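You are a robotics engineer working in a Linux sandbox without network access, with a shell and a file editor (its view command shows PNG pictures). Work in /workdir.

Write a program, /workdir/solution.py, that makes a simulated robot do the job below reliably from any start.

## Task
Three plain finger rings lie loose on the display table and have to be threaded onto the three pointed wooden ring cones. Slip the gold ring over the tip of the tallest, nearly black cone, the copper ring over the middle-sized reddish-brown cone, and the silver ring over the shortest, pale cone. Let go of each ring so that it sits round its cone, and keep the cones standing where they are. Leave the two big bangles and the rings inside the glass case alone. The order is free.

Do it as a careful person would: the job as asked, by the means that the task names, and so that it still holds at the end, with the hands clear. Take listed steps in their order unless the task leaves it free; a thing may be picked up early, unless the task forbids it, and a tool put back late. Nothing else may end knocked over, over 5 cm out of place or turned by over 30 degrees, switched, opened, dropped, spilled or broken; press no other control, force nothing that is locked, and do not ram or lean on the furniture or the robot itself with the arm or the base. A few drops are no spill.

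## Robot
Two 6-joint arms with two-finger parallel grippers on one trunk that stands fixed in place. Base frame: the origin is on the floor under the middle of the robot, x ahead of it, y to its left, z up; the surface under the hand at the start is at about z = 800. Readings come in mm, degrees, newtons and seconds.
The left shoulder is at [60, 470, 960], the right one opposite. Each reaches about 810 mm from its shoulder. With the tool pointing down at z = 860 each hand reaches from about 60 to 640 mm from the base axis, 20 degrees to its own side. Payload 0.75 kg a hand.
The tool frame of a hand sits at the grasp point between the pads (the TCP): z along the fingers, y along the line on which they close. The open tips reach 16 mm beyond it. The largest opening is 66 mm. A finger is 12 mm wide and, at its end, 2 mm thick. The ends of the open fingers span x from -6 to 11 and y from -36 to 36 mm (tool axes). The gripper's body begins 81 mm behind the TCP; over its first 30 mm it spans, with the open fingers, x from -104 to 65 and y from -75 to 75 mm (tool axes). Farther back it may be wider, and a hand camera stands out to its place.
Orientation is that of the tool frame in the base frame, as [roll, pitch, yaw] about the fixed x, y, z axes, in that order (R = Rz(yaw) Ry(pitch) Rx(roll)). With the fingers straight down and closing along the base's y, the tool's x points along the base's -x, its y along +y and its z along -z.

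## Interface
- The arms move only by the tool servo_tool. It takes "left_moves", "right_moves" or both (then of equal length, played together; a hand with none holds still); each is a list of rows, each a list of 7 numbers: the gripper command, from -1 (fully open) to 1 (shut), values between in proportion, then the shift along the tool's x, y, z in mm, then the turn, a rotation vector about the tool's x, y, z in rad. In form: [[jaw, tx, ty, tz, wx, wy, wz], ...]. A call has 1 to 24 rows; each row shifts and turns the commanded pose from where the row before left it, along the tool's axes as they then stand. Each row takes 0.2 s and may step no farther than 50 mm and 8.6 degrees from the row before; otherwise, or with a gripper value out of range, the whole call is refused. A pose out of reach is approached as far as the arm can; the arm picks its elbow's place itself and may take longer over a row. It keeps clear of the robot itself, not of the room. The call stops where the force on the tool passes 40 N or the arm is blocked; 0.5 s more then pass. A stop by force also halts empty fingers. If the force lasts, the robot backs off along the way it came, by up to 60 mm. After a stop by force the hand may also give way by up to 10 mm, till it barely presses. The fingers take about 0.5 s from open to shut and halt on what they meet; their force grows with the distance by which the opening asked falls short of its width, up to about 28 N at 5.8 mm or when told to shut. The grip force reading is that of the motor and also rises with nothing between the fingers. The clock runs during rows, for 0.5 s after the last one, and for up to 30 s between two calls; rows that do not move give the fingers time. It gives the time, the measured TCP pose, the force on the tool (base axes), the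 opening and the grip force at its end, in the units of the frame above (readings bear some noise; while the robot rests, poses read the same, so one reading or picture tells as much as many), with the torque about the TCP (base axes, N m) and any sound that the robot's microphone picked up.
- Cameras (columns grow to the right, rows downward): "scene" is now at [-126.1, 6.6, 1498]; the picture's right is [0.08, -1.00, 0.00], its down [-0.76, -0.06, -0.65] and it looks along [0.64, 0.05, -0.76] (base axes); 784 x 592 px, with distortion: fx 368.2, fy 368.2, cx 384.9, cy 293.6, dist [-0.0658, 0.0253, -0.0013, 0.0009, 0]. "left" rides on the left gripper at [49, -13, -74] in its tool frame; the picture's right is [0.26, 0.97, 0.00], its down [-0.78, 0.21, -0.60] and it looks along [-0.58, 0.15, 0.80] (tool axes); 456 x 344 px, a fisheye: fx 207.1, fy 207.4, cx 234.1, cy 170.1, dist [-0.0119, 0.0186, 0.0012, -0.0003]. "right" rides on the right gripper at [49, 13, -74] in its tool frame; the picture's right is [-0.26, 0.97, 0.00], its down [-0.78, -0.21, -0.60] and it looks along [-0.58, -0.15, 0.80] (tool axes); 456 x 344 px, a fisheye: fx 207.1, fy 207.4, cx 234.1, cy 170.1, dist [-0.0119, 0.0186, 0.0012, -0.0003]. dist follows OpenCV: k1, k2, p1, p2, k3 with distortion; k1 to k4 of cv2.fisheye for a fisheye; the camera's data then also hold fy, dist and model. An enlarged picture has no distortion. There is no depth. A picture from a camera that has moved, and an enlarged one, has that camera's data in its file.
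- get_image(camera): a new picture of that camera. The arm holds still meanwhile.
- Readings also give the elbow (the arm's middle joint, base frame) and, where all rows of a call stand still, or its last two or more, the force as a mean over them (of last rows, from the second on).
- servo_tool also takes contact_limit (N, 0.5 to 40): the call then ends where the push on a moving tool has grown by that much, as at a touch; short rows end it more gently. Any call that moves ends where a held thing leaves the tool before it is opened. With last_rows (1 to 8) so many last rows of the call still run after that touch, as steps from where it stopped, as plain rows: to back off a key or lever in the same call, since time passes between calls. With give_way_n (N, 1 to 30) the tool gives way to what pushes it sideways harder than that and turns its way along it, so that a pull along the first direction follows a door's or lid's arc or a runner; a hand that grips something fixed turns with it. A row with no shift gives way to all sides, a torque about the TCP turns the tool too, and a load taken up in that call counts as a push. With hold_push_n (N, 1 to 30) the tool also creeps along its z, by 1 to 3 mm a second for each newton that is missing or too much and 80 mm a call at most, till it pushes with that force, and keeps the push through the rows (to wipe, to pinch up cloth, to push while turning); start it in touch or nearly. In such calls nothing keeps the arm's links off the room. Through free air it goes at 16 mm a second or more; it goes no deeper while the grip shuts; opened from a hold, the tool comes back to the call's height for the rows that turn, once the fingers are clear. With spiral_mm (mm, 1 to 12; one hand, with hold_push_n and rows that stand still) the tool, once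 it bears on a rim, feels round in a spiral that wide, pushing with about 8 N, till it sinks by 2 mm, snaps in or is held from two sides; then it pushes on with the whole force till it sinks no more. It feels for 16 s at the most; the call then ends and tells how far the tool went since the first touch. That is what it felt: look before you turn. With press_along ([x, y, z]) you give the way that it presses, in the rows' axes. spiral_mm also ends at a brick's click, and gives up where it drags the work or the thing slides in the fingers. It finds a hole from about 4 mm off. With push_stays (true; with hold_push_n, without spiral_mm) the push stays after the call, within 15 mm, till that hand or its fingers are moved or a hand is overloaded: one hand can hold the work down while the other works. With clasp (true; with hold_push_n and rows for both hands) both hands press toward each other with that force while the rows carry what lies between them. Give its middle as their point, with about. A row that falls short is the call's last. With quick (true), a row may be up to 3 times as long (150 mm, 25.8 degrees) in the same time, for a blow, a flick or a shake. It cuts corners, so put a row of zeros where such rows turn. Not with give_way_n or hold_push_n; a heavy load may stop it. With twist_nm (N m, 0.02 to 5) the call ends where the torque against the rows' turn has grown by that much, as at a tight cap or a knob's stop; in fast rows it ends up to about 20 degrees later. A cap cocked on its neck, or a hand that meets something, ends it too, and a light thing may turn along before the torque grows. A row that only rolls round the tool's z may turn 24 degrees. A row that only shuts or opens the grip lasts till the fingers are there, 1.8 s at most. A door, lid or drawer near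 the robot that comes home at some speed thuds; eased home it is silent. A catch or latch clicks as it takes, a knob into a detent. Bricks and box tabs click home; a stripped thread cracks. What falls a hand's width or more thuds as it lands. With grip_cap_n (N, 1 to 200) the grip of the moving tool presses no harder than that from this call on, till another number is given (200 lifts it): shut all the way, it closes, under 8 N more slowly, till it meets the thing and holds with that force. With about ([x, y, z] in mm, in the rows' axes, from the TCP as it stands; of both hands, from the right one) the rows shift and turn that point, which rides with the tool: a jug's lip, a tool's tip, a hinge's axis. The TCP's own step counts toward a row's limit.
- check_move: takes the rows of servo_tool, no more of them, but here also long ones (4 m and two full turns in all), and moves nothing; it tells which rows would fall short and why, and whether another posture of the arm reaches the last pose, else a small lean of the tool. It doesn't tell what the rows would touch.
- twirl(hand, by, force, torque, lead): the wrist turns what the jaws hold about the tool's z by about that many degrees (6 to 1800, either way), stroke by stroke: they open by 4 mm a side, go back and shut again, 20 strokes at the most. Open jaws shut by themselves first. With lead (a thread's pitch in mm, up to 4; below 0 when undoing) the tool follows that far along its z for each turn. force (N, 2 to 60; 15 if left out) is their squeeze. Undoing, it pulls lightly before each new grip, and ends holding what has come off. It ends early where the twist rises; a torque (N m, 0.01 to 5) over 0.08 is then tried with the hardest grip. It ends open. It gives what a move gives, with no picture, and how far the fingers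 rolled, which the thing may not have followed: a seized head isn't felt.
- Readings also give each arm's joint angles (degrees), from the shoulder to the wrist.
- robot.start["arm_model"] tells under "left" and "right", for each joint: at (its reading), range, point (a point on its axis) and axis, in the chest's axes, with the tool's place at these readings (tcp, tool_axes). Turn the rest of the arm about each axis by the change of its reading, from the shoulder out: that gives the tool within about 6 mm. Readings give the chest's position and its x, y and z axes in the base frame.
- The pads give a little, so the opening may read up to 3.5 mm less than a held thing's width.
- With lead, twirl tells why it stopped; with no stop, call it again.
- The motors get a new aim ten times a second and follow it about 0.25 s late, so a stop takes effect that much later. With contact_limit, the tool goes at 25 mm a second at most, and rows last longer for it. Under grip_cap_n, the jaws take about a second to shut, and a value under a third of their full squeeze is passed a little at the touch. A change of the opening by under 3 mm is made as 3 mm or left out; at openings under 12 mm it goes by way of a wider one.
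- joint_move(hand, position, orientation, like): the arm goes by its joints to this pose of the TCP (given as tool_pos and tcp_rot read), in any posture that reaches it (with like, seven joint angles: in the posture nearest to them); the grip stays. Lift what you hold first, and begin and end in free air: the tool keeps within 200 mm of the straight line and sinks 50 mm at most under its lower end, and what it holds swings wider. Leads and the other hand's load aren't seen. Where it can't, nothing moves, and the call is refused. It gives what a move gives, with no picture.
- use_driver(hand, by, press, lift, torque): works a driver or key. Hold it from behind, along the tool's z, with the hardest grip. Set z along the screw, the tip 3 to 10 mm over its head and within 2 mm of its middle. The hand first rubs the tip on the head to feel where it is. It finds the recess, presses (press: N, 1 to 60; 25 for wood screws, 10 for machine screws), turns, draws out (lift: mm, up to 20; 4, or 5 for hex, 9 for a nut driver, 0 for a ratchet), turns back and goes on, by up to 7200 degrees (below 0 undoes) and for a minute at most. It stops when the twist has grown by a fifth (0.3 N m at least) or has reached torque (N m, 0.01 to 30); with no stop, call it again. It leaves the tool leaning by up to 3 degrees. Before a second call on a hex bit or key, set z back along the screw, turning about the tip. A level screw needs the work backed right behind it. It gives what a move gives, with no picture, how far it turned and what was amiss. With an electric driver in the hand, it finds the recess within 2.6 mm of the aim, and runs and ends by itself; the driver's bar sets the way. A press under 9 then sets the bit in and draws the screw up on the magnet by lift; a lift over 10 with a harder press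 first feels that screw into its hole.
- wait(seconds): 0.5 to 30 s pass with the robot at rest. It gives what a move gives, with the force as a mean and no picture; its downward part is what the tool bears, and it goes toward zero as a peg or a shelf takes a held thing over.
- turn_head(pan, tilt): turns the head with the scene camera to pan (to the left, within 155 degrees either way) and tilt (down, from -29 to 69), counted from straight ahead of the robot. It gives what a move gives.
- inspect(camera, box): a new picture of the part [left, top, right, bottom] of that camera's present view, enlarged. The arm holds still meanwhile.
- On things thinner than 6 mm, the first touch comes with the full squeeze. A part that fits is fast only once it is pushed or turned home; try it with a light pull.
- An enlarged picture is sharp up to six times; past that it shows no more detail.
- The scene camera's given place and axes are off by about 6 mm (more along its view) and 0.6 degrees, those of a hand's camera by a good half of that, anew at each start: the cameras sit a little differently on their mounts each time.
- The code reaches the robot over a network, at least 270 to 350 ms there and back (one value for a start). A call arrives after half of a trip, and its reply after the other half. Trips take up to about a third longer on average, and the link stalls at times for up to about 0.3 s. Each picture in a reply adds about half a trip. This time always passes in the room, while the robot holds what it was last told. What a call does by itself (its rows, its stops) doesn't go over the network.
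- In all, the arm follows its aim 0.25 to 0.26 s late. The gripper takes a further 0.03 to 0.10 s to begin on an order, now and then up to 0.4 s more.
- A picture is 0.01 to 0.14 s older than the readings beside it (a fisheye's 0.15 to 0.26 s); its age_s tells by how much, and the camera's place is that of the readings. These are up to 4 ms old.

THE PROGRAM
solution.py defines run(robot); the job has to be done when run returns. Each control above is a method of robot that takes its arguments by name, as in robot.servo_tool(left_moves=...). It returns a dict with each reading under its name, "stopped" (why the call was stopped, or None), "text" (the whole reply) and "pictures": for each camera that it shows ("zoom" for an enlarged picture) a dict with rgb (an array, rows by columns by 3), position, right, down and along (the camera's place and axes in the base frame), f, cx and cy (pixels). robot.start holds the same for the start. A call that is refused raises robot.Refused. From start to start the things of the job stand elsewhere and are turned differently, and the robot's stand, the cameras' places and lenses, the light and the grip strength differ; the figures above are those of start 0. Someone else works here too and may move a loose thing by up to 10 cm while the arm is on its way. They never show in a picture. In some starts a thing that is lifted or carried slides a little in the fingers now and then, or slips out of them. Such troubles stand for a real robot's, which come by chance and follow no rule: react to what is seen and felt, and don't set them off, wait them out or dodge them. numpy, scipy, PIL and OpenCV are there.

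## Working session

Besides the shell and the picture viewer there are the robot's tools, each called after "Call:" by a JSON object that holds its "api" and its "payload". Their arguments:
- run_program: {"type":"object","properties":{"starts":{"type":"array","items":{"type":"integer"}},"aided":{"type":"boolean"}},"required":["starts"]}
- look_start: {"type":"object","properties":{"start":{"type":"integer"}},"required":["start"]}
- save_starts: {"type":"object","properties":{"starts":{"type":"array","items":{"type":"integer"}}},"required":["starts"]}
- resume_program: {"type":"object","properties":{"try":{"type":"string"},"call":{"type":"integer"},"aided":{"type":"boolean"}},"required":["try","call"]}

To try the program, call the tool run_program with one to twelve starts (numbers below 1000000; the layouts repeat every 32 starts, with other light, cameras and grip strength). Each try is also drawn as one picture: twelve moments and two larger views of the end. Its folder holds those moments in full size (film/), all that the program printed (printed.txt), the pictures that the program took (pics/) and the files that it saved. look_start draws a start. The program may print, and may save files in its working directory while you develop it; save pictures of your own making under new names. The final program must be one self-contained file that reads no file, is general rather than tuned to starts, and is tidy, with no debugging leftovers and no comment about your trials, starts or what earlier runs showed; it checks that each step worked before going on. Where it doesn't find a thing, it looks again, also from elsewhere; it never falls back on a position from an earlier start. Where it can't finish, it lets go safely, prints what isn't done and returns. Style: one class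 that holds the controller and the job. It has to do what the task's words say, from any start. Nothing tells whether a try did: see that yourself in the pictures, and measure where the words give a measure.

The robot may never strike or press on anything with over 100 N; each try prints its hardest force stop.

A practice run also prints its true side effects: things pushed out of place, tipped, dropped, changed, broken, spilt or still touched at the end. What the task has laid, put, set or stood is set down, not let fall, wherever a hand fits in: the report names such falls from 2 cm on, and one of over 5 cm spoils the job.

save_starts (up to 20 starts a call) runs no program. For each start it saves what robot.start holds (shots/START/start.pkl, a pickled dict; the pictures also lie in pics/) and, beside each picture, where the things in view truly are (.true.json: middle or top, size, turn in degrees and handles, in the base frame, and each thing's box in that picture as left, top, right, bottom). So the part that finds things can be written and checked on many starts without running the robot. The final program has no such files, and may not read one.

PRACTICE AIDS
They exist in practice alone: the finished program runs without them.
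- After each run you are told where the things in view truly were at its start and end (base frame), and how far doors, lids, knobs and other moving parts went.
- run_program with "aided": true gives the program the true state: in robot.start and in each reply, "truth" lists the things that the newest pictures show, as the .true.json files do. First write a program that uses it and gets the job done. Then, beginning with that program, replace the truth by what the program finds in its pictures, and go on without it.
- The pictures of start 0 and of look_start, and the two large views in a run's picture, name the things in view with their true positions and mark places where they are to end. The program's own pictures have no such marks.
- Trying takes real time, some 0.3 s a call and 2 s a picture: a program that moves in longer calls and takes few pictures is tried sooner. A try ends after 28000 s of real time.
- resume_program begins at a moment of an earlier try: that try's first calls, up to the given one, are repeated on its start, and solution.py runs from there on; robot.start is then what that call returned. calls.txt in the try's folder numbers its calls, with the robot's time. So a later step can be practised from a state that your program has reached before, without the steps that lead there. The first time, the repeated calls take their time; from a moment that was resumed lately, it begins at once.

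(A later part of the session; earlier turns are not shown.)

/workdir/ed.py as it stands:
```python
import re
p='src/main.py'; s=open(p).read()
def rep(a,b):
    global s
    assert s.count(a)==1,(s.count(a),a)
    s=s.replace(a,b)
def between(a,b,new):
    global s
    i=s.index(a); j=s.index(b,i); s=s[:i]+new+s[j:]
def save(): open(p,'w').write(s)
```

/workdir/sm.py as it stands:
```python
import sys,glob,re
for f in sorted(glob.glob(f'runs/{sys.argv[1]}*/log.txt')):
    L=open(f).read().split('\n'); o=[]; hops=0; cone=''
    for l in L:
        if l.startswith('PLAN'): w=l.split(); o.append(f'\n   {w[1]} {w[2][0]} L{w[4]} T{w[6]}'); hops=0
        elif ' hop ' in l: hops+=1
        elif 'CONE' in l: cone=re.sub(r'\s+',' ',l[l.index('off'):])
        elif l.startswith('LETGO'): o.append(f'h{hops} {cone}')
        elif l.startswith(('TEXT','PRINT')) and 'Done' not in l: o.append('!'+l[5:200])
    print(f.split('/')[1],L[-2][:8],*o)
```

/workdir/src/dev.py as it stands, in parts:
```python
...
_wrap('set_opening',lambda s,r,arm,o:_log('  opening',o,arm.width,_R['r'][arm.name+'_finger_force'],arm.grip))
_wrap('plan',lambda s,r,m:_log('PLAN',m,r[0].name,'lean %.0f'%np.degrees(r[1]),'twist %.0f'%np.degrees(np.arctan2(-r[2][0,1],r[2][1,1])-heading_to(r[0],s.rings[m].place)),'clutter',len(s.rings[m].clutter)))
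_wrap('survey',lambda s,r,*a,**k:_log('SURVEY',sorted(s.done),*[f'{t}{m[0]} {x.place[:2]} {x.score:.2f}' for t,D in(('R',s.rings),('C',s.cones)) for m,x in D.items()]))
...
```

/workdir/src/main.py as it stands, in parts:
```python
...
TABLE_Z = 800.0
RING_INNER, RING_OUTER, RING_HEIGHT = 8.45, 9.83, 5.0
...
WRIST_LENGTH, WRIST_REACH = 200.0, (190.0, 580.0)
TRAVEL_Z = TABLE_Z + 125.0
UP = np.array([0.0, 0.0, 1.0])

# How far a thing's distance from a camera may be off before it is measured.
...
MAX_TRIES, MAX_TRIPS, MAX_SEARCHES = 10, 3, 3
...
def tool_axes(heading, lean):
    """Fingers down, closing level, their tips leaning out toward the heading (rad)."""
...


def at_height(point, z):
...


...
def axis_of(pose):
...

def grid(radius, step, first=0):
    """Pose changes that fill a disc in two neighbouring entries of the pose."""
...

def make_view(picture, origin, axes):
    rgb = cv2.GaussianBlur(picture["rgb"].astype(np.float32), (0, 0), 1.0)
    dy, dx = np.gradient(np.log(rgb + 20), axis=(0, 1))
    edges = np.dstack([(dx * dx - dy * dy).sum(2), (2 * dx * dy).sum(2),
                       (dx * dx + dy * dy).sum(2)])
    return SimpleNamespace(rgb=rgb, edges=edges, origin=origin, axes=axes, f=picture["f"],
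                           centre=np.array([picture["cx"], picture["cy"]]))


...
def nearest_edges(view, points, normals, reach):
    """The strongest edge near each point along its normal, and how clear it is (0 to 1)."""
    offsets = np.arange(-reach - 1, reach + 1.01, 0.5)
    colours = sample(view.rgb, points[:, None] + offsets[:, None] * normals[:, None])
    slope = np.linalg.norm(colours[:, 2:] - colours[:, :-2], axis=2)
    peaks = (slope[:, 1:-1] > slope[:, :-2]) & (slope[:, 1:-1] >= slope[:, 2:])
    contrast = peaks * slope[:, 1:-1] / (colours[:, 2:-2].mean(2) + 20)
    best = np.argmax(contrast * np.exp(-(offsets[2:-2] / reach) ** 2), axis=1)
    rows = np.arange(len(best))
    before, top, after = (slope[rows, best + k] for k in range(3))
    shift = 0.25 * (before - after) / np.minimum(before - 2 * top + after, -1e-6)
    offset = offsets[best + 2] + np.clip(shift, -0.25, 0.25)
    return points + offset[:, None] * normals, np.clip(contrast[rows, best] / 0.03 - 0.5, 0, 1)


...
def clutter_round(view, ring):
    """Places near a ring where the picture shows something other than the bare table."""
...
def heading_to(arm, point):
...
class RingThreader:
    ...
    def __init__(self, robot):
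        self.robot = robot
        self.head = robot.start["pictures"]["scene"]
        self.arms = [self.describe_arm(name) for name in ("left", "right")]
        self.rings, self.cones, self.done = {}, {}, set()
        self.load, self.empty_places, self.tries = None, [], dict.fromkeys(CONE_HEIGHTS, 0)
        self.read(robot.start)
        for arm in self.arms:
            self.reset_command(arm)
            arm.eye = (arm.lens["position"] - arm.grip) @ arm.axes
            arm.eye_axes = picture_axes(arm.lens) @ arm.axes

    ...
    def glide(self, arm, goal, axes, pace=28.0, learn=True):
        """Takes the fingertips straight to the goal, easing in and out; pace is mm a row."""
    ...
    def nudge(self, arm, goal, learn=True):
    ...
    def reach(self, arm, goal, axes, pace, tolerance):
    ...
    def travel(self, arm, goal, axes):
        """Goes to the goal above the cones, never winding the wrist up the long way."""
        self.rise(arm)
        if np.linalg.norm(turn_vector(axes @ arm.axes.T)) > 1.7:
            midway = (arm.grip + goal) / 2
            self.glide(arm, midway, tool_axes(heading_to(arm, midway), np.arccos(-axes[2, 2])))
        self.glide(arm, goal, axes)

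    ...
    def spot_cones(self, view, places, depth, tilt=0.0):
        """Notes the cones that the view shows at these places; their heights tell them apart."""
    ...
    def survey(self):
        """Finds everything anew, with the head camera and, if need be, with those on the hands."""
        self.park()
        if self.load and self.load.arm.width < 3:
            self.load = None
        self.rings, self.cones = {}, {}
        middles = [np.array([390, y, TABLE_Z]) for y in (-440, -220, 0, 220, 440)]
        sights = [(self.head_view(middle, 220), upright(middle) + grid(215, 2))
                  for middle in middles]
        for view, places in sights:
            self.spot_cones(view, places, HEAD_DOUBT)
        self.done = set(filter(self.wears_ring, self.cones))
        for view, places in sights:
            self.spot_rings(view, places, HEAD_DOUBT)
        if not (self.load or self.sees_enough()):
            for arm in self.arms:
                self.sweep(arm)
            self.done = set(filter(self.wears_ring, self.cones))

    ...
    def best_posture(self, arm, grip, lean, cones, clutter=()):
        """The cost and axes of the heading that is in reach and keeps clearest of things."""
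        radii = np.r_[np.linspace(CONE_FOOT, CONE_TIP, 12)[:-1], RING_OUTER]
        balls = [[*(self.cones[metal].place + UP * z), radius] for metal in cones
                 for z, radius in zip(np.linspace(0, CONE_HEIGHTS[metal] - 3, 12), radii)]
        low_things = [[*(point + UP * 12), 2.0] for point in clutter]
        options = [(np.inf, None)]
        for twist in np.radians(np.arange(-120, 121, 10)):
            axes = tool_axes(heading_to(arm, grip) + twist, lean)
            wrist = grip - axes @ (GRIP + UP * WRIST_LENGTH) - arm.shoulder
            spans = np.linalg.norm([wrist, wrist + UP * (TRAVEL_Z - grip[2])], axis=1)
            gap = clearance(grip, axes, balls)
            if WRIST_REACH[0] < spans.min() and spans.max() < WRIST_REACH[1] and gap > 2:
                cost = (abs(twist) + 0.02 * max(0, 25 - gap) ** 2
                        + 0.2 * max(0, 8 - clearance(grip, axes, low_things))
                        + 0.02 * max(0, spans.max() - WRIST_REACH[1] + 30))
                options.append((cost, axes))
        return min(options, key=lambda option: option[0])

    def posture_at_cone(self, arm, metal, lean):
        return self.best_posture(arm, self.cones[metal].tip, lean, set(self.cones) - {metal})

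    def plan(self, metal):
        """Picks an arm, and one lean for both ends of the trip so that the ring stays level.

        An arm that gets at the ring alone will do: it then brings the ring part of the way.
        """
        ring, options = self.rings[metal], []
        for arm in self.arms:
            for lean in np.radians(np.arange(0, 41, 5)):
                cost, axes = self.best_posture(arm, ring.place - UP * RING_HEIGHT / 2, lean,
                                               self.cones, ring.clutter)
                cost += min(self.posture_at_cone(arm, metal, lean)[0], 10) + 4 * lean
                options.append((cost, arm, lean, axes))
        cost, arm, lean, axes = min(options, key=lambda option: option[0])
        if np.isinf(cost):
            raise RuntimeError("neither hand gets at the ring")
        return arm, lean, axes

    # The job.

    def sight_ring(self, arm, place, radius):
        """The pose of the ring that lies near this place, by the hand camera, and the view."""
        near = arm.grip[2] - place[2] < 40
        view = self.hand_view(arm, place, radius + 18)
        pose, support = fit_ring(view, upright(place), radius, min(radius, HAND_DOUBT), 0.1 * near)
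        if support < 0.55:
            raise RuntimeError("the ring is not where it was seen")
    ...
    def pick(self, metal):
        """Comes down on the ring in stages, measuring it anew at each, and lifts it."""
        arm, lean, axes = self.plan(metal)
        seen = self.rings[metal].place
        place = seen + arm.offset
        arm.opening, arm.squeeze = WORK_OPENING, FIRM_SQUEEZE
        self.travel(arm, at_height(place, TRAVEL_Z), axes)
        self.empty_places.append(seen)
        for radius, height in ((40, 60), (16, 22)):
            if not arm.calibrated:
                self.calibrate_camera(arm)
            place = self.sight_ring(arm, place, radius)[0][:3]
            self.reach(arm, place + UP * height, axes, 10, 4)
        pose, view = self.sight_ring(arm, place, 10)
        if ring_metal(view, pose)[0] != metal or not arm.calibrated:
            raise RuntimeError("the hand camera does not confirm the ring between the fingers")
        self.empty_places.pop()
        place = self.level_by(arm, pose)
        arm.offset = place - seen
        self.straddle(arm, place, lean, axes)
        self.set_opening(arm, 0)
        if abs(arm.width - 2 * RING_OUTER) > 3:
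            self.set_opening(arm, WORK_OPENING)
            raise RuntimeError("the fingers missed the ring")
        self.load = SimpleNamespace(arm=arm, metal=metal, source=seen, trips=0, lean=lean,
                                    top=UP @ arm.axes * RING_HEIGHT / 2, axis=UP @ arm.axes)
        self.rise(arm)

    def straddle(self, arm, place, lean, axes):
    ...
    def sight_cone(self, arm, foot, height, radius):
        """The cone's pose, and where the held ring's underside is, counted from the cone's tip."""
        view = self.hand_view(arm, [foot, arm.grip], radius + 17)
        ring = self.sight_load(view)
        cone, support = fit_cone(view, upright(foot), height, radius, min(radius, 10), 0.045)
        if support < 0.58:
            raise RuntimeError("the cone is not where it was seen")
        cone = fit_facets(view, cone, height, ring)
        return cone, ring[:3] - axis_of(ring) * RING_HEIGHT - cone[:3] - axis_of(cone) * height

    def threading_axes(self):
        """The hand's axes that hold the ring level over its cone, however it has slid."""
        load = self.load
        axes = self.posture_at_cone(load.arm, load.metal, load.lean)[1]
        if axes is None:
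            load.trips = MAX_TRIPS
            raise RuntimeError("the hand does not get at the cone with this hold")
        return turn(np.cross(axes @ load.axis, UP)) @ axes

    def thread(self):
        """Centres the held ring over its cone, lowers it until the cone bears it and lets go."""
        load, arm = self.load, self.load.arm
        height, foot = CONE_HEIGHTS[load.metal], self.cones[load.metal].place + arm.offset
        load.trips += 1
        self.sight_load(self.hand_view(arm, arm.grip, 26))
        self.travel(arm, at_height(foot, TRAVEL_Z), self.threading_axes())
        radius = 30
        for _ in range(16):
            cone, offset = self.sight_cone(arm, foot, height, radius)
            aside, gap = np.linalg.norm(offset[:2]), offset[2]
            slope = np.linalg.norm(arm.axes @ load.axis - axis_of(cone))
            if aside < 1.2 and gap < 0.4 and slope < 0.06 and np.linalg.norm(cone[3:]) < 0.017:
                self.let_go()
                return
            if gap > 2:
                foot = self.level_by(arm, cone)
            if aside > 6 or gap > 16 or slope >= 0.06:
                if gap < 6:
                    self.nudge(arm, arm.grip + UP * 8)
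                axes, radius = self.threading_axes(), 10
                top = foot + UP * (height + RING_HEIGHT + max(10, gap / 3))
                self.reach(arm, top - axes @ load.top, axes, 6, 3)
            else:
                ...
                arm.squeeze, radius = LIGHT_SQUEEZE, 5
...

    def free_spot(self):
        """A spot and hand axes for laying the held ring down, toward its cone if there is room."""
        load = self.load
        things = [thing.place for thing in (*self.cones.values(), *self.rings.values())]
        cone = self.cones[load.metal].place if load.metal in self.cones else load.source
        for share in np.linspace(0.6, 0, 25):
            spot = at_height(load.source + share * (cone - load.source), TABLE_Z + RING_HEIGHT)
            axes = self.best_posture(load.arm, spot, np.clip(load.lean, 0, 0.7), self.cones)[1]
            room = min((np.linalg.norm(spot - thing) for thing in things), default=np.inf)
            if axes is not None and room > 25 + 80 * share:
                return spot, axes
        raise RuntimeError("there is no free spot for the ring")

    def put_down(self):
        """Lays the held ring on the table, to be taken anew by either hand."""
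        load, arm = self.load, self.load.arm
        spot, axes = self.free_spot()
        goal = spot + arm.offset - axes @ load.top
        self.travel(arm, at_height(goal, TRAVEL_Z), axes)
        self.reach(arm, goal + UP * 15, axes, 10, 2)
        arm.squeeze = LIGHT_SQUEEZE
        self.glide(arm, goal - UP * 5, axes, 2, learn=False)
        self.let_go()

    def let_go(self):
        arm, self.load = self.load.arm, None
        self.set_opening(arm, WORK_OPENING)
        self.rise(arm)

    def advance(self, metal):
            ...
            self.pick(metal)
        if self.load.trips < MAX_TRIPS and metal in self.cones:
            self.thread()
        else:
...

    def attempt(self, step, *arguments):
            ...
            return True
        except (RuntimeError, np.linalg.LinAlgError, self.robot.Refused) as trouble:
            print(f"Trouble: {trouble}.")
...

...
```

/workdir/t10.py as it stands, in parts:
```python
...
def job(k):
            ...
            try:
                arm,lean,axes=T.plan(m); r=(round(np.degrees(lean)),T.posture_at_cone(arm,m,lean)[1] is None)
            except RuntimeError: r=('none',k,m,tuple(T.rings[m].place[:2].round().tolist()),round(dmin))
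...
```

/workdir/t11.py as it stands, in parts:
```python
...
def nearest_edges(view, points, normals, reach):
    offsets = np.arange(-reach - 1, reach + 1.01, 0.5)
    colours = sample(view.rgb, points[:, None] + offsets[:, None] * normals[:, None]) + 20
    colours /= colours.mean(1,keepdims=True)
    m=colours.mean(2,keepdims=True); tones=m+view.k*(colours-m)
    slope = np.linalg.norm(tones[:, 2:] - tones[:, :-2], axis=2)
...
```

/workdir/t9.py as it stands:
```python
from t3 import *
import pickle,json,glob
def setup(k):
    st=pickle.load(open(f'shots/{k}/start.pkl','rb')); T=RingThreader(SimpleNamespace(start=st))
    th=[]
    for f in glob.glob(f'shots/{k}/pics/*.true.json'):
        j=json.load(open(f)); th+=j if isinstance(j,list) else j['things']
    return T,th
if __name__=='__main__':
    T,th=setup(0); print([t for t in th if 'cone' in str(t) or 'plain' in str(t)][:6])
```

```bash
cd /workdir && cat > e3.py <<'E'
from ed import *
import ed
rep('''def make_view(picture, origin, axes):
    rgb = cv2.GaussianBlur(picture["rgb"].astype(np.float32), (0, 0), 1.0)
    dy, dx = np.gradient(np.log(rgb + 20), axis=(0, 1))''','''def vivid(colours):
    """Doubles the differences in hue, which shadows leave alone."""
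    return 2 * colours - colours.mean(-1, keepdims=True)


def make_view(picture, origin, axes):
    rgb = cv2.GaussianBlur(picture["rgb"].astype(np.float32), (0, 0), 1.0)
    dy, dx = np.gradient(vivid(np.log(rgb + 20)), axis=(0, 1))''')
rep('''normals[:, None])
    slope = np.linalg.norm(colours''','''normals[:, None]) + 20
    colours = vivid(colours / colours.mean(1, keepdims=True))
    slope = np.linalg.norm(colours''')
rep("(colours[:, 2:-2].mean(2) + 20)","colours[:, 2:-2].mean(2)")
rep('''            midway = (arm.grip + goal) / 2
            self.glide(arm, midway, tool_axes(heading_to(arm, midway), np.arccos(-axes[2, 2])))
''','''            midway, lean = (arm.grip + goal) / 2, np.arcsin(np.linalg.norm(axes[:2, 2]))
            self.glide(arm, midway, tool_axes(heading_to(arm, midway), lean))
''')
rep("except (RuntimeError, np.linalg.LinAlgError, self.robot.Refused)","except (RuntimeError, ValueError, self.robot.Refused)")
rep('''TRAVEL_Z = TABLE_Z + 125.0
''','''TRAVEL_Z = TABLE_Z + 125.0
HANDOVER = np.array([350.0, 0.0, TABLE_Z + RING_HEIGHT])  # in easy reach of both hands
''')
between('    def posture_at_cone(','    # The job.','''    def posture_at_cone(self, arm, metal, lean):
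        """A strong lean costs extra here: the hand camera then sees the tip too flatly."""
        cost, axes = self.best_posture(arm, self.cones[metal].tip, lean, set(self.cones) - {metal})
        return cost + 10 * max(0, lean - 0.35), axes

    def plan(self, metal):
        """Picks an arm, and one lean for both ends of the trip so that the ring stays level.

        It also tells whether the ring had better be laid down on the way and taken anew.
        """
        ring, options = self.rings[metal], []
        holds = [(arm, lean) for arm in self.arms for lean in np.radians(np.arange(0, 41, 5))]
        direct = [self.posture_at_cone(arm, metal, lean)[0] for arm, lean in holds]
        relayed = min(direct) + 2 + self.tries[metal]
        for (arm, lean), onward in zip(holds, direct):
            cost, axes = self.best_posture(arm, ring.place - UP * RING_HEIGHT / 2, lean,
                                           self.cones, ring.clutter)
            options.append((cost + min(onward, relayed), arm, lean, axes, relayed < onward))
        cost, *choice = min(options, key=lambda option: option[0])
        if np.isinf(cost):
            raise RuntimeError("neither hand gets at the ring or at its cone")
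        return choice

''')
rep('''cost = (abs(twist) + 0.02 * max(0, 25 - gap) ** 2''','''cost = (abs(twist) + 2 * lean + 0.02 * max(0, 25 - gap) ** 2''')
rep("arm, lean, axes = self.plan(metal)","arm, lean, axes, relay = self.plan(metal)")
rep('''        self.load = SimpleNamespace(arm=arm, metal=metal, source=seen, trips=0, lean=lean,
                                    top=UP @ arm.axes * RING_HEIGHT / 2, axis=UP @ arm.axes)
''','''        self.load = SimpleNamespace(
            arm=arm, metal=metal, source=seen, lean=lean, trips_left=0 if relay else MAX_TRIPS,
            top=UP @ arm.axes * RING_HEIGHT / 2, axis=UP @ arm.axes)
''')
rep("load.trips = MAX_TRIPS","load.trips_left = 0")
rep("load.trips += 1","load.trips_left -= 1")
rep("if self.load.trips < MAX_TRIPS and metal in self.cones:","if self.load.trips_left and metal in self.cones:")
rep('''        return cone, ring[:3] - axis_of(ring) * RING_HEIGHT - cone[:3] - axis_of(cone) * height
''','''        offset = ring[:3] - axis_of(ring) * RING_HEIGHT - cone[:3] - axis_of(cone) * height
        # A ring that seems lower than the cone lets it sink is nearer to the camera than it seems.
        sight = ring[:3] - view.origin
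        return cone, offset + sight * np.clip(-0.3 - offset[2], 0, 1.5) / sight[2]
''')
rep('''            cone, offset = self.sight_cone(arm, foot, height, radius)
            aside, gap = np.linalg.norm(offset[:2]), offset[2]
''','''            held_at = load.top[2]
            cone, offset = self.sight_cone(arm, foot, height, radius)
            aside, gap = np.linalg.norm(offset[:2]), offset[2]
            borne = gap < (1.0 if load.top[2] < held_at - 0.6 else 0.4)
''')
rep("if aside < 1.2 and gap < 0.4 and slope","if borne and aside < 1.2 and slope")
between('    def free_spot(','    def let_go(','''    def free_spot(self):
        """A bare spot for the held ring, if need be its old place, and the hand's axes there."""
        load = self.load
        spots = [HANDOVER + shift for shift in sorted(grid(120, 15)[:, :3], key=np.linalg.norm)]
        bare = [spot for spot in spots if not len(clutter_round(self.overview, spot))
                and all(np.linalg.norm(spot - thing.place) > 70
                        for thing in (*self.cones.values(), *self.rings.values()))]
        for spot in [*bare, load.source]:
            axes = self.best_posture(load.arm, spot, np.clip(load.lean, 0, 0.7), self.cones)[1]
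            if axes is not None:
                return spot, axes
        raise RuntimeError("there is no free spot for the ring")

    def put_down(self):
        """Lowers the held ring until the table stops the hand, and lets go."""
        load, arm = self.load, self.load.arm
        spot, axes = self.free_spot()
        goal = spot + arm.offset - axes @ load.top
        self.travel(arm, at_height(goal, TRAVEL_Z), axes)
        self.reach(arm, goal + UP * 14, axes, 10, 3)
        heights = [np.inf, np.inf, arm.grip[2]]
        while heights[-3] - heights[-1] > 2.5 and heights[-1] > goal[2] - 20:
            self.nudge(arm, arm.grip - UP * 3.5, learn=False)
            heights.append(arm.grip[2])
        self.let_go()

''')
rep('''        for view, places in sights:
            self.spot_cones(''','''        self.overview = sights[len(sights) // 2][0]
        for view, places in sights:
            self.spot_cones(''')
rep('''        self.rings, self.cones, self.done = {}, {}, set()
''','''        self.rings, self.cones, self.done, self.overview = {}, {}, set(), None
''')
save()
E
python e3.py && sed -i "s/'clutter',len(s.rings\[m\].clutter))/'clutter',len(s.rings[m].clutter),'RELAY'*int(r[3]))/" src/dev.py && sed -i 's/arm,lean,axes=T.plan(m); r=(round(np.degrees(lean)),T.posture_at_cone(arm,m,lean)\[1\] is None)/T.tries[m]=1; arm,lean,axes,rel=T.plan(m); r=(round(np.degrees(lean)),k if rel and not n else bool(rel))/' t10.py && OMP_NUM_THREADS=1 python t10.py
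```

```text
Counter({(0, False): 56, (5, False): 11, (15, False): 11, (20, False): 7, (10, False): 7, (25, False): 1, (30, False): 1, (15, 27): 1, (20, 28): 1})
Counter({(0, False): 201, (20, False): 41, (5, False): 40, (15, False): 33, (10, False): 28, (25, False): 10, (0, True): 2, (15, True): 2, (30, False): 2, (40, True): 1, ('none', 12, 'gold', (396.0, 65.0), 41): 1, (5, True): 1, (25, True): 1})
Counter({0: 87, 10: 4, 5: 2, 15: 2, 20: 1})
```

```bash
cd /workdir && cat src/main.py src/dev.py > solution.py && python -c "import solution"; sed -i "s/T{w\[6\]}')/T{w[6]} {w[9:] or str()}')/" sm.py
```

```text
(no output)
```

Call:
{"api": "run_program", "payload": {"starts": [27,28,50,13,14,15,16,17,19,20,21,23]}}

```text
start 27: the program ran to its end; ended at 419 s after 175 calls; force stops 0; side effects: none; picture: runs/019_start27/film.png
truly, at the start (base frame, mm): plain ring middle [366.0, 0.0, 802.0], turned -175.0 degrees; ring cone middle [307.0, 128.0, 842.0], turned -165.0 degrees; plain ring middle [313.0, -113.0, 802.0], turned -149.0 degrees; ring cone middle [355.0, 70.0, 835.0], turned 169.0 degrees; plain ring middle [433.0, -246.0, 802.0], turned 54.0 degrees; ring cone middle [269.0, -292.0, 825.0], turned -105.0 degrees; copper bangle middle [520.0, 73.0, 806.0], turned -90.0 degrees; silver bangle middle [520.0, 173.0, 806.0], turned -90.0 degrees; jewellery tray middle [522.0, -160.0, 808.0], turned -90.0 degrees; ring box lid middle [525.0, 293.0, 829.0], turned -96.0 degrees; ring box middle [525.0, 293.0, 816.0], turned -96.0 degrees; sponge middle [520.0, -400.0, 816.0]; round palm bag middle [714.0, 31.0, 819.0], turned -90.0 degrees; ring box lid middle [525.0, 383.0, 829.0], turned -82.0 degrees; ring box middle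 [525.0, 383.0, 816.0], turned -82.0 degrees; earring card middle [520.0, -530.0, 803.0], turned -96.0 degrees
truly, at the end (base frame, mm): plain ring middle [308.0, 128.0, 887.0], turned -151.0 degrees; ring cone middle [307.0, 128.0, 842.0], turned -165.0 degrees; plain ring middle [355.0, 69.0, 872.0], turned -142.0 degrees; ring cone middle [355.0, 70.0, 835.0], turned 169.0 degrees; plain ring middle [269.0, -291.0, 852.0], turned 65.0 degrees; ring cone middle [269.0, -292.0, 825.0], turned -105.0 degrees; ring box lid middle [525.0, 383.0, 829.0], turned -82.0 degrees; sponge middle [520.0, -400.0, 816.0]; earring card middle [520.0, -530.0, 803.0], turned -96.0 degrees; ring box middle [525.0, 383.0, 816.0], turned -82.0 degrees; ring box lid middle [525.0, 293.0, 829.0], turned -96.0 degrees; ring box middle [525.0, 293.0, 816.0], turned -96.0 degrees; card wallet middle [520.0, -660.0, 804.0], turned -83.0 degrees; silver bangle middle [520.0, 173.0, 806.0], turned -90.0 degrees; jewellery tray middle [522.0, -160.0, 808.0], turned -90.0 degrees
Trouble: the hand does not get at the cone with this hold.
Done: the silver ring is on its cone.
Done: the copper ring is on its cone.
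Done: the gold ring is on its cone.

start 28: the program ran to its end; ended at 422 s after 186 calls; force stops 0; side effects: none; picture: runs/019_start28/film.png
truly, at the start (base frame, mm): plain ring middle [392.0, 21.0, 802.0], turned 9.0 degrees; ring cone middle [286.0, 157.0, 842.0], turned 72.0 degrees; plain ring middle [373.0, -47.0, 802.0], turned 57.0 degrees; ring cone middle [357.0, 82.0, 835.0], turned 164.0 degrees; plain ring middle [272.0, -222.0, 802.0], turned -130.0 degrees; ring cone middle [244.0, -136.0, 825.0], turned 76.0 degrees; jewellery tray middle [522.0, -110.0, 808.0], turned -90.0 degrees; copper bangle middle [520.0, 87.0, 806.0], turned -90.0 degrees; silver bangle middle [520.0, 187.0, 806.0], turned -90.0 degrees; ring box lid middle [525.0, 307.0, 829.0], turned -96.0 degrees; ring box middle [525.0, 307.0, 816.0], turned -96.0 degrees; sponge middle [520.0, -350.0, 816.0]
truly, at the end (base frame, mm): plain ring middle [287.0, 157.0, 887.0], turned -10.0 degrees; ring cone middle [286.0, 157.0, 842.0], turned 72.0 degrees; plain ring middle [357.0, 82.0, 872.0], turned 55.0 degrees; ring cone middle [357.0, 82.0, 835.0], turned 164.0 degrees; plain ring middle [244.0, -136.0, 852.0], turned -79.0 degrees; ring cone middle [244.0, -136.0, 825.0], turned 76.0 degrees; ring box lid middle [525.0, 397.0, 829.0], turned -82.0 degrees; earring card middle [520.0, -480.0, 803.0], turned -96.0 degrees; ring box middle [525.0, 397.0, 816.0], turned -82.0 degrees; sponge middle [520.0, -350.0, 816.0]; ring box lid middle [525.0, 307.0, 829.0], turned -96.0 degrees; card wallet middle [520.0, -610.0, 804.0], turned -83.0 degrees; ring box middle [525.0, 307.0, 816.0], turned -96.0 degrees; silver bangle middle [520.0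, 187.0, 806.0], turned -90.0 degrees
Trouble: the ring is not where it was seen.
Done: the silver ring is on its cone.
Done: the copper ring is on its cone.
Done: the gold ring is on its cone.

start 50: the program ran to its end; ended at 387 s after 168 calls; force stops 0; side effects: none; picture: runs/019_start50/film.png
truly, at the start (base frame, mm): plain ring middle [302.0, 81.0, 802.0], turned -109.0 degrees; ring cone middle [450.0, 151.0, 842.0], turned 147.0 degrees; ring cone middle [412.0, 87.0, 835.0], turned 140.0 degrees; plain ring middle [323.0, -87.0, 802.0], turned -126.0 degrees; ring cone middle [403.0, -87.0, 825.0], turned -79.0 degrees; copper bangle middle [574.0, 150.0, 806.0], turned -90.0 degrees; silver bangle middle [574.0, 250.0, 806.0], turned -90.0 degrees; jewellery tray middle [522.0, -160.0, 808.0], turned -90.0 degrees; ring box lid middle [579.0, 370.0, 829.0], turned -96.0 degrees; ring box middle [579.0, 370.0, 816.0], turned -96.0 degrees
truly, at the end (base frame, mm): plain ring middle [449.0, 151.0, 887.0], turned -107.0 degrees; ring cone middle [450.0, 151.0, 842.0], turned 147.0 degrees; plain ring middle [411.0, 87.0, 872.0], turned -32.0 degrees; ring cone middle [412.0, 87.0, 835.0], turned 140.0 degrees; plain ring middle [403.0, -86.0, 852.0], turned -113.0 degrees; ring cone middle [403.0, -87.0, 825.0], turned -79.0 degrees; sponge middle [520.0, -400.0, 816.0]; earring card middle [520.0, -530.0, 803.0], turned -96.0 degrees; ring box lid middle [579.0, 460.0, 829.0], turned -82.0 degrees; ring box lid middle [579.0, 370.0, 829.0], turned -96.0 degrees; ring box middle [579.0, 460.0, 816.0], turned -82.0 degrees; card wallet middle [520.0, -660.0, 804.0], turned -83.0 degrees; ring box middle [579.0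, 370.0, 816.0], turned -96.0 degrees; silver bangle middle [574.0, 250.0, 806.0], turned -90.0 degrees; jewellery tray middle [522.0, -160.0, 808.0], turned -90.0 degrees
Done: the silver ring is on its cone.
Done: the copper ring is on its cone.
Done: the gold ring is on its cone.

start 13: the program ran to its end; ended at 345 s after 146 calls; force stops 0; side effects: none; picture: runs/019_start13/film.png
truly, at the start (base frame, mm): plain ring middle [366.0, 53.0, 802.0], turned 180.0 degrees; ring cone middle [353.0, 234.0, 842.0], turned -104.0 degrees; plain ring middle [357.0, -23.0, 802.0], turned -178.0 degrees; ring cone middle [425.0, 9.0, 835.0], turned -65.0 degrees; plain ring middle [290.0, -320.0, 802.0], turned -7.0 degrees; ring cone middle [337.0, -252.0, 825.0], turned -133.0 degrees; copper bangle middle [473.0, 100.0, 806.0], turned -90.0 degrees; silver bangle middle [473.0, 200.0, 806.0], turned -90.0 degrees; ring box lid middle [478.0, 320.0, 829.0], turned -96.0 degrees; ring box middle [478.0, 320.0, 816.0], turned -96.0 degrees; jewellery tray middle [522.0, -210.0, 808.0], turned -90.0 degrees; ring box lid middle [478.0, 410.0, 829.0], turned -82.0 degrees; ring box middle [478.0, 410.0, 816.0], turned -82.0 degrees; sponge middle [520.0, -450.0, 816.0]; round palm bag middle [714.0, -19.0, 819.0], turned -90.0 degrees
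truly, at the end (base frame, mm): plain ring middle [353.0, 233.0, 887.0], turned 177.0 degrees; ring cone middle [353.0, 234.0, 842.0], turned -104.0 degrees; plain ring middle [424.0, 10.0, 872.0], turned -170.0 degrees; ring cone middle [425.0, 9.0, 835.0], turned -65.0 degrees; plain ring middle [337.0, -252.0, 852.0], turned -42.0 degrees; ring cone middle [337.0, -252.0, 825.0], turned -133.0 degrees; ring box lid middle [478.0, 410.0, 829.0], turned -82.0 degrees; ring box middle [478.0, 410.0, 816.0], turned -82.0 degrees; ring box lid middle [478.0, 320.0, 829.0], turned -96.0 degrees; sponge middle [520.0, -450.0, 816.0]; ring box middle [478.0, 320.0, 816.0], turned -96.0 degrees; earring card middle [520.0, -580.0, 803.0], turned -96.0 degrees; silver bangle middle [473.0, 200.0, 806.0], turned -90.0 degrees; card wallet middle [520.0, -710.0, 804.0], turned -83.0 degrees; jewellery tray middle [522.0, -210.0, 808.0], turned -90.0 degrees
Trouble: the ring is not where it was seen.
Done: the silver ring is on its cone.
Done: the copper ring is on its cone.
Done: the gold ring is on its cone.

start 14: the program ran to its end; ended at 332 s after 147 calls; force stops 0; side effects: none; picture: runs/019_start14/film.png
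truly, at the start (base frame, mm): plain ring middle [320.0, 209.0, 802.0], turned -108.0 degrees; ring cone middle [351.0, 371.0, 842.0], turned 174.0 degrees; plain ring middle [301.0, 36.0, 802.0], turned -115.0 degrees; ring cone middle [414.0, 118.0, 835.0], turned -26.0 degrees; plain ring middle [393.0, -59.0, 802.0], turned 78.0 degrees; ring cone middle [464.0, -75.0, 825.0], turned 127.0 degrees; jewellery tray middle [572.0, -110.0, 808.0], turned -90.0 degrees; copper bangle middle [570.0, 240.0, 806.0], turned -90.0 degrees; silver bangle middle [570.0, 340.0, 806.0], turned -90.0 degrees; ring box lid middle [575.0, 460.0, 829.0], turned -96.0 degrees; sponge middle [570.0, -350.0, 816.0]; ring box middle [575.0, 460.0, 816.0], turned -96.0 degrees
truly, at the end (base frame, mm): plain ring middle [351.0, 370.0, 887.0], turned -82.0 degrees; ring cone middle [351.0, 371.0, 842.0], turned 174.0 degrees; plain ring middle [413.0, 118.0, 872.0], turned -87.0 degrees; ring cone middle [414.0, 118.0, 835.0], turned -26.0 degrees; plain ring middle [463.0, -75.0, 852.0], turned 86.0 degrees; ring cone middle [464.0, -75.0, 825.0], turned 127.0 degrees; ring box lid middle [575.0, 460.0, 829.0], turned -96.0 degrees; ring box lid middle [575.0, 550.0, 829.0], turned -82.0 degrees; ring box middle [575.0, 460.0, 816.0], turned -96.0 degrees; earring card middle [570.0, -480.0, 803.0], turned -96.0 degrees; ring box middle [575.0, 550.0, 816.0], turned -82.0 degrees; sponge middle [570.0, -350.0, 816.0]; silver bangle middle [570.0, 340.0, 806.0], turned -90.0 degrees; card wallet middle [570.0, -610.0, 804.0], turned -83.0 degrees; copper bangle middle [570.0, 240.0, 806.0], turned -90.0 degrees
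Trouble: the ring is not where it was seen.
Done: the silver ring is on its cone.
Done: the copper ring is on its cone.
Done: the gold ring is on its cone.

start 15: the program ran to its end; ended at 277 s after 123 calls; force stops 0; side effects: none; picture: runs/019_start15/film.png
truly, at the start (base frame, mm): plain ring middle [276.0, 155.0, 802.0], turned -125.0 degrees; ring cone middle [305.0, 298.0, 842.0], turned -91.0 degrees; plain ring middle [275.0, -26.0, 802.0], turned -60.0 degrees; ring cone middle [345.0, 74.0, 835.0], turned 18.0 degrees; plain ring middle [262.0, -227.0, 802.0], turned 151.0 degrees; ring cone middle [429.0, -213.0, 825.0], turned -74.0 degrees; copper bangle middle [520.0, 136.0, 806.0], turned -90.0 degrees; jewellery tray middle [522.0, -110.0, 808.0], turned -90.0 degrees; silver bangle middle [520.0, 236.0, 806.0], turned -90.0 degrees; sponge middle [520.0, -350.0, 816.0]; ring box lid middle [525.0, 356.0, 829.0], turned -96.0 degrees; ring box middle [525.0, 356.0, 816.0], turned -96.0 degrees; ring box lid middle [525.0, 446.0, 829.0], turned -82.0 degrees; ring box middle [525.0, 446.0, 816.0], turned -82.0 degrees; earring card middle [520.0, -480.0, 803.0], turned -96.0 degrees; round palm bag middle [714.0, 81.0, 819.0], turned -90.0 degrees
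truly, at the end (base frame, mm): plain ring middle [304.0, 298.0, 887.0], turned -85.0 degrees; ring cone middle [305.0, 298.0, 842.0], turned -91.0 degrees; plain ring middle [345.0, 74.0, 872.0], turned -51.0 degrees; ring cone middle [345.0, 74.0, 835.0], turned 18.0 degrees; plain ring middle [428.0, -213.0, 852.0], turned 142.0 degrees; ring cone middle [429.0, -213.0, 825.0], turned -74.0 degrees; ring box lid middle [525.0, 446.0, 829.0], turned -82.0 degrees; ring box middle [525.0, 446.0, 816.0], turned -82.0 degrees; ring box lid middle [525.0, 356.0, 829.0], turned -96.0 degrees; earring card middle [520.0, -480.0, 803.0], turned -96.0 degrees; ring box middle [525.0, 356.0, 816.0], turned -96.0 degrees; sponge middle [520.0, -350.0, 816.0]; card wallet middle [520.0, -610.0, 804.0], turned -83.0 degrees; silver bangle middle [520.0, 236.0, 806.0], turned -90.0 degrees
Done: the silver ring is on its cone.
Done: the copper ring is on its cone.
Done: the gold ring is on its cone.

start 16: the program ran to its end; ended at 345 s after 148 calls; force stops 0; side effects: none; picture: runs/019_start16/film.png
truly, at the start (base frame, mm): plain ring middle [260.0, 76.0, 802.0], turned 71.0 degrees; ring cone middle [328.0, 106.0, 842.0], turned 78.0 degrees; plain ring middle [390.0, -131.0, 802.0], turned 100.0 degrees; ring cone middle [406.0, 6.0, 835.0], turned 12.0 degrees; plain ring middle [348.0, -315.0, 802.0], turned 2.0 degrees; ring cone middle [299.0, -295.0, 825.0], turned -27.0 degrees; copper bangle middle [520.0, 74.0, 806.0], turned -90.0 degrees; silver bangle middle [520.0, 174.0, 806.0], turned -90.0 degrees; ring box lid middle [525.0, 294.0, 829.0], turned -96.0 degrees; ring box middle [525.0, 294.0, 816.0], turned -96.0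 degrees; ring box lid middle [525.0, 384.0, 829.0], turned -82.0 degrees; ring box middle [525.0, 384.0, 816.0], turned -82.0 degrees; jewellery tray middle [522.0, -160.0, 808.0], turned -90.0 degrees; sponge middle [520.0, -400.0, 816.0]; round palm bag middle [714.0, 31.0, 819.0], turned -90.0 degrees
truly, at the end (base frame, mm): plain ring middle [329.0, 106.0, 887.0], turned 29.0 degrees; ring cone middle [328.0, 106.0, 842.0], turned 77.0 degrees; plain ring middle [406.0, 6.0, 872.0], turned 108.0 degrees; ring cone middle [406.0, 6.0, 835.0], turned 12.0 degrees; plain ring middle [299.0, -296.0, 852.0], turned 48.0 degrees; ring cone middle [299.0, -295.0, 825.0], turned -27.0 degrees; ring box lid middle [525.0, 384.0, 829.0], turned -82.0 degrees; sponge middle [520.0, -400.0, 816.0]; earring card middle [520.0, -530.0, 803.0], turned -96.0 degrees; ring box middle [525.0, 384.0, 816.0], turned -82.0 degrees; ring box lid middle [525.0, 294.0, 829.0], turned -96.0 degrees; ring box middle [525.0, 294.0, 816.0], turned -96.0 degrees; card wallet middle [520.0, -660.0, 804.0], turned -83.0 degrees; silver bangle middle [520.0, 174.0, 806.0], turned -90.0 degrees; jewellery tray middle [522.0, -160.0, 808.0], turned -90.0 degrees
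Done: the silver ring is on its cone.
Done: the copper ring is on its cone.
Done: the gold ring is on its cone.

start 17: the program ran to its end; ended at 288 s after 125 calls; force stops 0; side effects: none; picture: runs/019_start17/film.png
truly, at the start (base frame, mm): plain ring middle [297.0, 241.0, 802.0], turned -163.0 degrees; ring cone middle [353.0, 184.0, 842.0], turned 71.0 degrees; plain ring middle [310.0, -39.0, 802.0], turned -145.0 degrees; ring cone middle [328.0, 66.0, 835.0], turned -123.0 degrees; plain ring middle [293.0, -209.0, 802.0], turned 70.0 degrees; ring cone middle [385.0, -62.0, 825.0], turned 97.0 degrees; jewellery tray middle [572.0, -110.0, 808.0], turned -90.0 degrees; copper bangle middle [492.0, 200.0, 806.0], turned -90.0 degrees; silver bangle middle [492.0, 300.0, 806.0], turned -90.0 degrees; sponge middle [570.0, -350.0, 816.0]; ring box lid middle [497.0, 420.0, 829.0], turned -96.0 degrees; ring box middle [497.0, 420.0, 816.0], turned -96.0 degrees
truly, at the end (base frame, mm): plain ring middle [354.0, 183.0, 887.0], turned -160.0 degrees; ring cone middle [353.0, 184.0, 842.0], turned 72.0 degrees; plain ring middle [328.0, 65.0, 872.0], turned -149.0 degrees; ring cone middle [328.0, 66.0, 835.0], turned -123.0 degrees; plain ring middle [384.0, -62.0, 852.0], turned 75.0 degrees; ring cone middle [385.0, -62.0, 825.0], turned 97.0 degrees; ring box lid middle [497.0, 510.0, 829.0], turned -82.0 degrees; ring box lid middle [497.0, 420.0, 829.0], turned -96.0 degrees; ring box middle [497.0, 510.0, 816.0], turned -82.0 degrees; ring box middle [497.0, 420.0, 816.0], turned -96.0 degrees; silver bangle middle [492.0, 300.0, 806.0], turned -90.0 degrees; earring card middle [570.0, -480.0, 803.0], turned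 -96.0 degrees; sponge middle [570.0, -350.0, 816.0]; card wallet middle [570.0, -610.0, 804.0], turned -83.0 degrees; copper bangle middle [492.0, 200.0, 806.0], turned -90.0 degrees
Done: the silver ring is on its cone.
Done: the copper ring is on its cone.
Done: the gold ring is on its cone.

start 19: the program ran to its end; ended at 427 s after 188 calls; force stops 0; side effects: none; picture: runs/019_start19/film.png
truly, at the start (base frame, mm): plain ring middle [314.0, 42.0, 802.0], turned 104.0 degrees; ring cone middle [326.0, 233.0, 842.0], turned 129.0 degrees; plain ring middle [326.0, -147.0, 802.0], turned 32.0 degrees; ring cone middle [388.0, -37.0, 835.0], turned 132.0 degrees; plain ring middle [368.0, -183.0, 802.0], turned 12.0 degrees; ring cone middle [360.0, -234.0, 825.0], turned -147.0 degrees; copper bangle middle [520.0, 67.0, 806.0], turned -90.0 degrees; silver bangle middle [520.0, 167.0, 806.0], turned -90.0 degrees; ring box lid middle [525.0, 287.0, 829.0], turned -96.0 degrees; ring box middle [525.0, 287.0, 816.0], turned -96.0 degrees; jewellery tray middle [522.0, -110.0, 808.0], turned -90.0 degrees; ring box lid middle [525.0, 377.0, 829.0], turned -82.0 degrees; ring box middle [525.0, 377.0, 816.0], turned -82.0 degrees; round palm bag middle [714.0, 81.0, 819.0], turned -90.0 degrees; sponge middle [520.0, -350.0, 816.0]
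truly, at the end (base frame, mm): plain ring middle [325.0, 233.0, 887.0], turned 138.0 degrees; ring cone middle [326.0, 233.0, 842.0], turned 129.0 degrees; plain ring middle [388.0, -37.0, 872.0], turned 32.0 degrees; ring cone middle [388.0, -37.0, 835.0], turned 132.0 degrees; plain ring middle [360.0, -234.0, 852.0], turned 7.0 degrees; ring cone middle [360.0, -234.0, 825.0], turned -147.0 degrees; ring box lid middle [525.0, 377.0, 829.0], turned -82.0 degrees; earring card middle [520.0, -480.0, 803.0], turned -96.0 degrees; ring box middle [525.0, 377.0, 816.0], turned -82.0 degrees; sponge middle [520.0, -350.0, 816.0]; card wallet middle [520.0, -610.0, 804.0], turned -83.0 degrees; ring box lid middle [525.0, 287.0, 829.0], turned -96.0 degrees; ring box middle [525.0, 287.0, 816.0], turned -96.0 degrees; silver bangle middle [520.0, 167.0, 806.0], turned -90.0 degrees
Trouble: the ring is not where it was seen.
Trouble: the left arm was stopped: stopped in row 6 (left hand): the held thing left the tool; the commanded pose is now the measured one.
Done: the silver ring is on its cone.
Done: the copper ring is on its cone.
Done: the gold ring is on its cone.

start 20: the program ran to its end; ended at 291 s after 128 calls; force stops 0; side effects: none; picture: runs/019_start20/film.png
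truly, at the start (base frame, mm): plain ring middle [293.0, 163.0, 802.0], turned 158.0 degrees; ring cone middle [409.0, 242.0, 842.0], turned -34.0 degrees; plain ring middle [354.0, -20.0, 802.0], turned -12.0 degrees; ring cone middle [342.0, 81.0, 835.0], turned 60.0 degrees; plain ring middle [343.0, -328.0, 802.0], turned -68.0 degrees; ring cone middle [476.0, -139.0, 825.0], turned 80.0 degrees; silver bangle middle [508.0, 200.0, 806.0], turned -90.0 degrees; ring box lid middle [513.0, 320.0, 829.0], turned -96.0 degrees; copper bangle middle [508.0, 100.0, 806.0], turned -90.0 degrees; ring box middle [513.0, 320.0, 816.0], turned -96.0 degrees; ring box lid middle [513.0, 410.0, 829.0], turned -82.0 degrees; ring box middle [513.0, 410.0, 816.0], turned -82.0 degrees; jewellery tray middle [572.0, -210.0, 808.0], turned -90.0 degrees
truly, at the end (base frame, mm): plain ring middle [409.0, 241.0, 887.0], turned -180.0 degrees; ring cone middle [409.0, 242.0, 842.0], turned -34.0 degrees; plain ring middle [343.0, 81.0, 872.0], turned -23.0 degrees; ring cone middle [342.0, 81.0, 835.0], turned 61.0 degrees; plain ring middle [476.0, -140.0, 852.0], turned -60.0 degrees; ring cone middle [476.0, -139.0, 825.0], turned 80.0 degrees; ring box lid middle [513.0, 410.0, 829.0], turned -82.0 degrees; ring box middle [513.0, 410.0, 816.0], turned -82.0 degrees; ring box lid middle [513.0, 320.0, 829.0], turned -96.0 degrees; ring box middle [513.0, 320.0, 816.0], turned -96.0 degrees; sponge middle [570.0, -450.0, 816.0]; earring card middle [570.0, -580.0, 803.0], turned -96.0 degrees; silver bangle middle [508.0, 200.0, 806.0], turned -90.0 degrees; card wallet middle [570.0, -710.0, 804.0], turned -83.0 degrees; jewellery tray middle [572.0, -210.0, 808.0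], turned -90.0 degrees
Done: the silver ring is on its cone.
Done: the copper ring is on its cone.
Done: the gold ring is on its cone.

start 21: the program ran to its end; ended at 337 s after 145 calls; force stops 0; side effects: none; picture: runs/019_start21/film.png
truly, at the start (base frame, mm): plain ring middle [275.0, 174.0, 802.0], turned -42.0 degrees; ring cone middle [307.0, 300.0, 842.0], turned -23.0 degrees; plain ring middle [311.0, 33.0, 802.0], turned 96.0 degrees; ring cone middle [272.0, 110.0, 835.0], turned 35.0 degrees; plain ring middle [290.0, -56.0, 802.0], turned 15.0 degrees; ring cone middle [353.0, -172.0, 825.0], turned 83.0 degrees; silver bangle middle [460.0, 300.0, 806.0], turned -90.0 degrees; copper bangle middle [460.0, 200.0, 806.0], turned -90.0 degrees; ring box lid middle [465.0, 420.0, 829.0], turned -96.0 degrees; ring box middle [465.0, 420.0, 816.0], turned -96.0 degrees; jewellery tray middle [522.0, -110.0, 808.0], turned -90.0 degrees; ring box lid middle [465.0, 510.0, 829.0], turned -82.0 degrees; ring box middle [465.0, 510.0, 816.0], turned -82.0 degrees; sponge middle [520.0, -350.0, 816.0]
truly, at the end (base frame, mm): plain ring middle [308.0, 300.0, 887.0], turned 6.0 degrees; ring cone middle [307.0, 300.0, 842.0], turned -23.0 degrees; plain ring middle [272.0, 110.0, 872.0], turned 86.0 degrees; ring cone middle [272.0, 110.0, 835.0], turned 35.0 degrees; plain ring middle [353.0, -172.0, 852.0], turned 4.0 degrees; ring cone middle [353.0, -172.0, 825.0], turned 83.0 degrees; ring box lid middle [465.0, 510.0, 829.0], turned -82.0 degrees; ring box lid middle [465.0, 420.0, 829.0], turned -96.0 degrees; ring box middle [465.0, 510.0, 816.0], turned -82.0 degrees; ring box middle [465.0, 420.0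, 816.0], turned -96.0 degrees; earring card middle [520.0, -480.0, 803.0], turned -96.0 degrees; silver bangle middle [460.0, 300.0, 806.0], turned -90.0 degrees; sponge middle [520.0, -350.0, 816.0]; card wallet middle [520.0, -610.0, 804.0], turned -83.0 degrees; copper bangle middle [460.0, 200.0, 806.0], turned -90.0 degrees
Trouble: the ring is not where it was seen.
Done: the silver ring is on its cone.
Done: the copper ring is on its cone.
Done: the gold ring is on its cone.

start 23: the program ran to its end; ended at 271 s after 121 calls; force stops 0; side effects: none; picture: runs/019_start23/film.png
truly, at the start (base frame, mm): plain ring middle [246.0, 42.0, 802.0], turned 81.0 degrees; ring cone middle [384.0, 144.0, 842.0], turned -15.0 degrees; plain ring middle [312.0, -175.0, 802.0], turned 152.0 degrees; ring cone middle [431.0, -36.0, 835.0], turned 98.0 degrees; plain ring middle [277.0, -394.0, 802.0], turned -33.0 degrees; ring cone middle [419.0, -274.0, 825.0], turned -56.0 degrees; copper bangle middle [520.0, 48.0, 806.0], turned -90.0 degrees; sponge middle [520.0, -350.0, 816.0]; silver bangle middle [520.0, 148.0, 806.0], turned -90.0 degrees; jewellery tray middle [522.0, -110.0, 808.0], turned -90.0 degrees; earring card middle [520.0, -480.0, 803.0], turned -96.0 degrees; ring box lid middle [525.0, 268.0, 829.0], turned -96.0 degrees; ring box middle [525.0, 268.0, 816.0], turned -96.0 degrees; card wallet middle [520.0, -610.0, 804.0], turned -83.0 degrees; bead brooch middle [710.0, -377.0, 813.0], turned -90.0 degrees; ring box lid middle [525.0, 358.0, 829.0], turned -82.0 degrees
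truly, at the end (base frame, mm): plain ring middle [384.0, 143.0, 887.0], turned 100.0 degrees; ring cone middle [384.0, 144.0, 842.0], turned -15.0 degrees; plain ring middle [430.0, -37.0, 872.0], turned 159.0 degrees; ring cone middle [431.0, -36.0, 835.0], turned 98.0 degrees; plain ring middle [418.0, -273.0, 852.0], turned -24.0 degrees; ring cone middle [419.0, -274.0, 825.0], turned -56.0 degrees; ring box lid middle [525.0, 358.0, 829.0], turned -82.0 degrees; earring card middle [520.0, -480.0, 803.0], turned -96.0 degrees; sponge middle [520.0, -350.0, 816.0]; ring box middle [525.0, 358.0, 816.0], turned -82.0 degrees; card wallet middle [520.0, -610.0, 804.0], turned -83.0 degrees; ring box lid middle [525.0, 268.0, 829.0], turned -96.0 degrees; ring box middle [525.0, 268.0, 816.0], turned -96.0 degrees
truly, parts that move: long glass case lid turns from 0 (shut) to 105 (open) degrees: -0 at the start, -0 to -0 on the way, -0 at the end
Done: the silver ring is on its cone.
Done: the copper ring is on its cone.
Done: the gold ring is on its cone.
```

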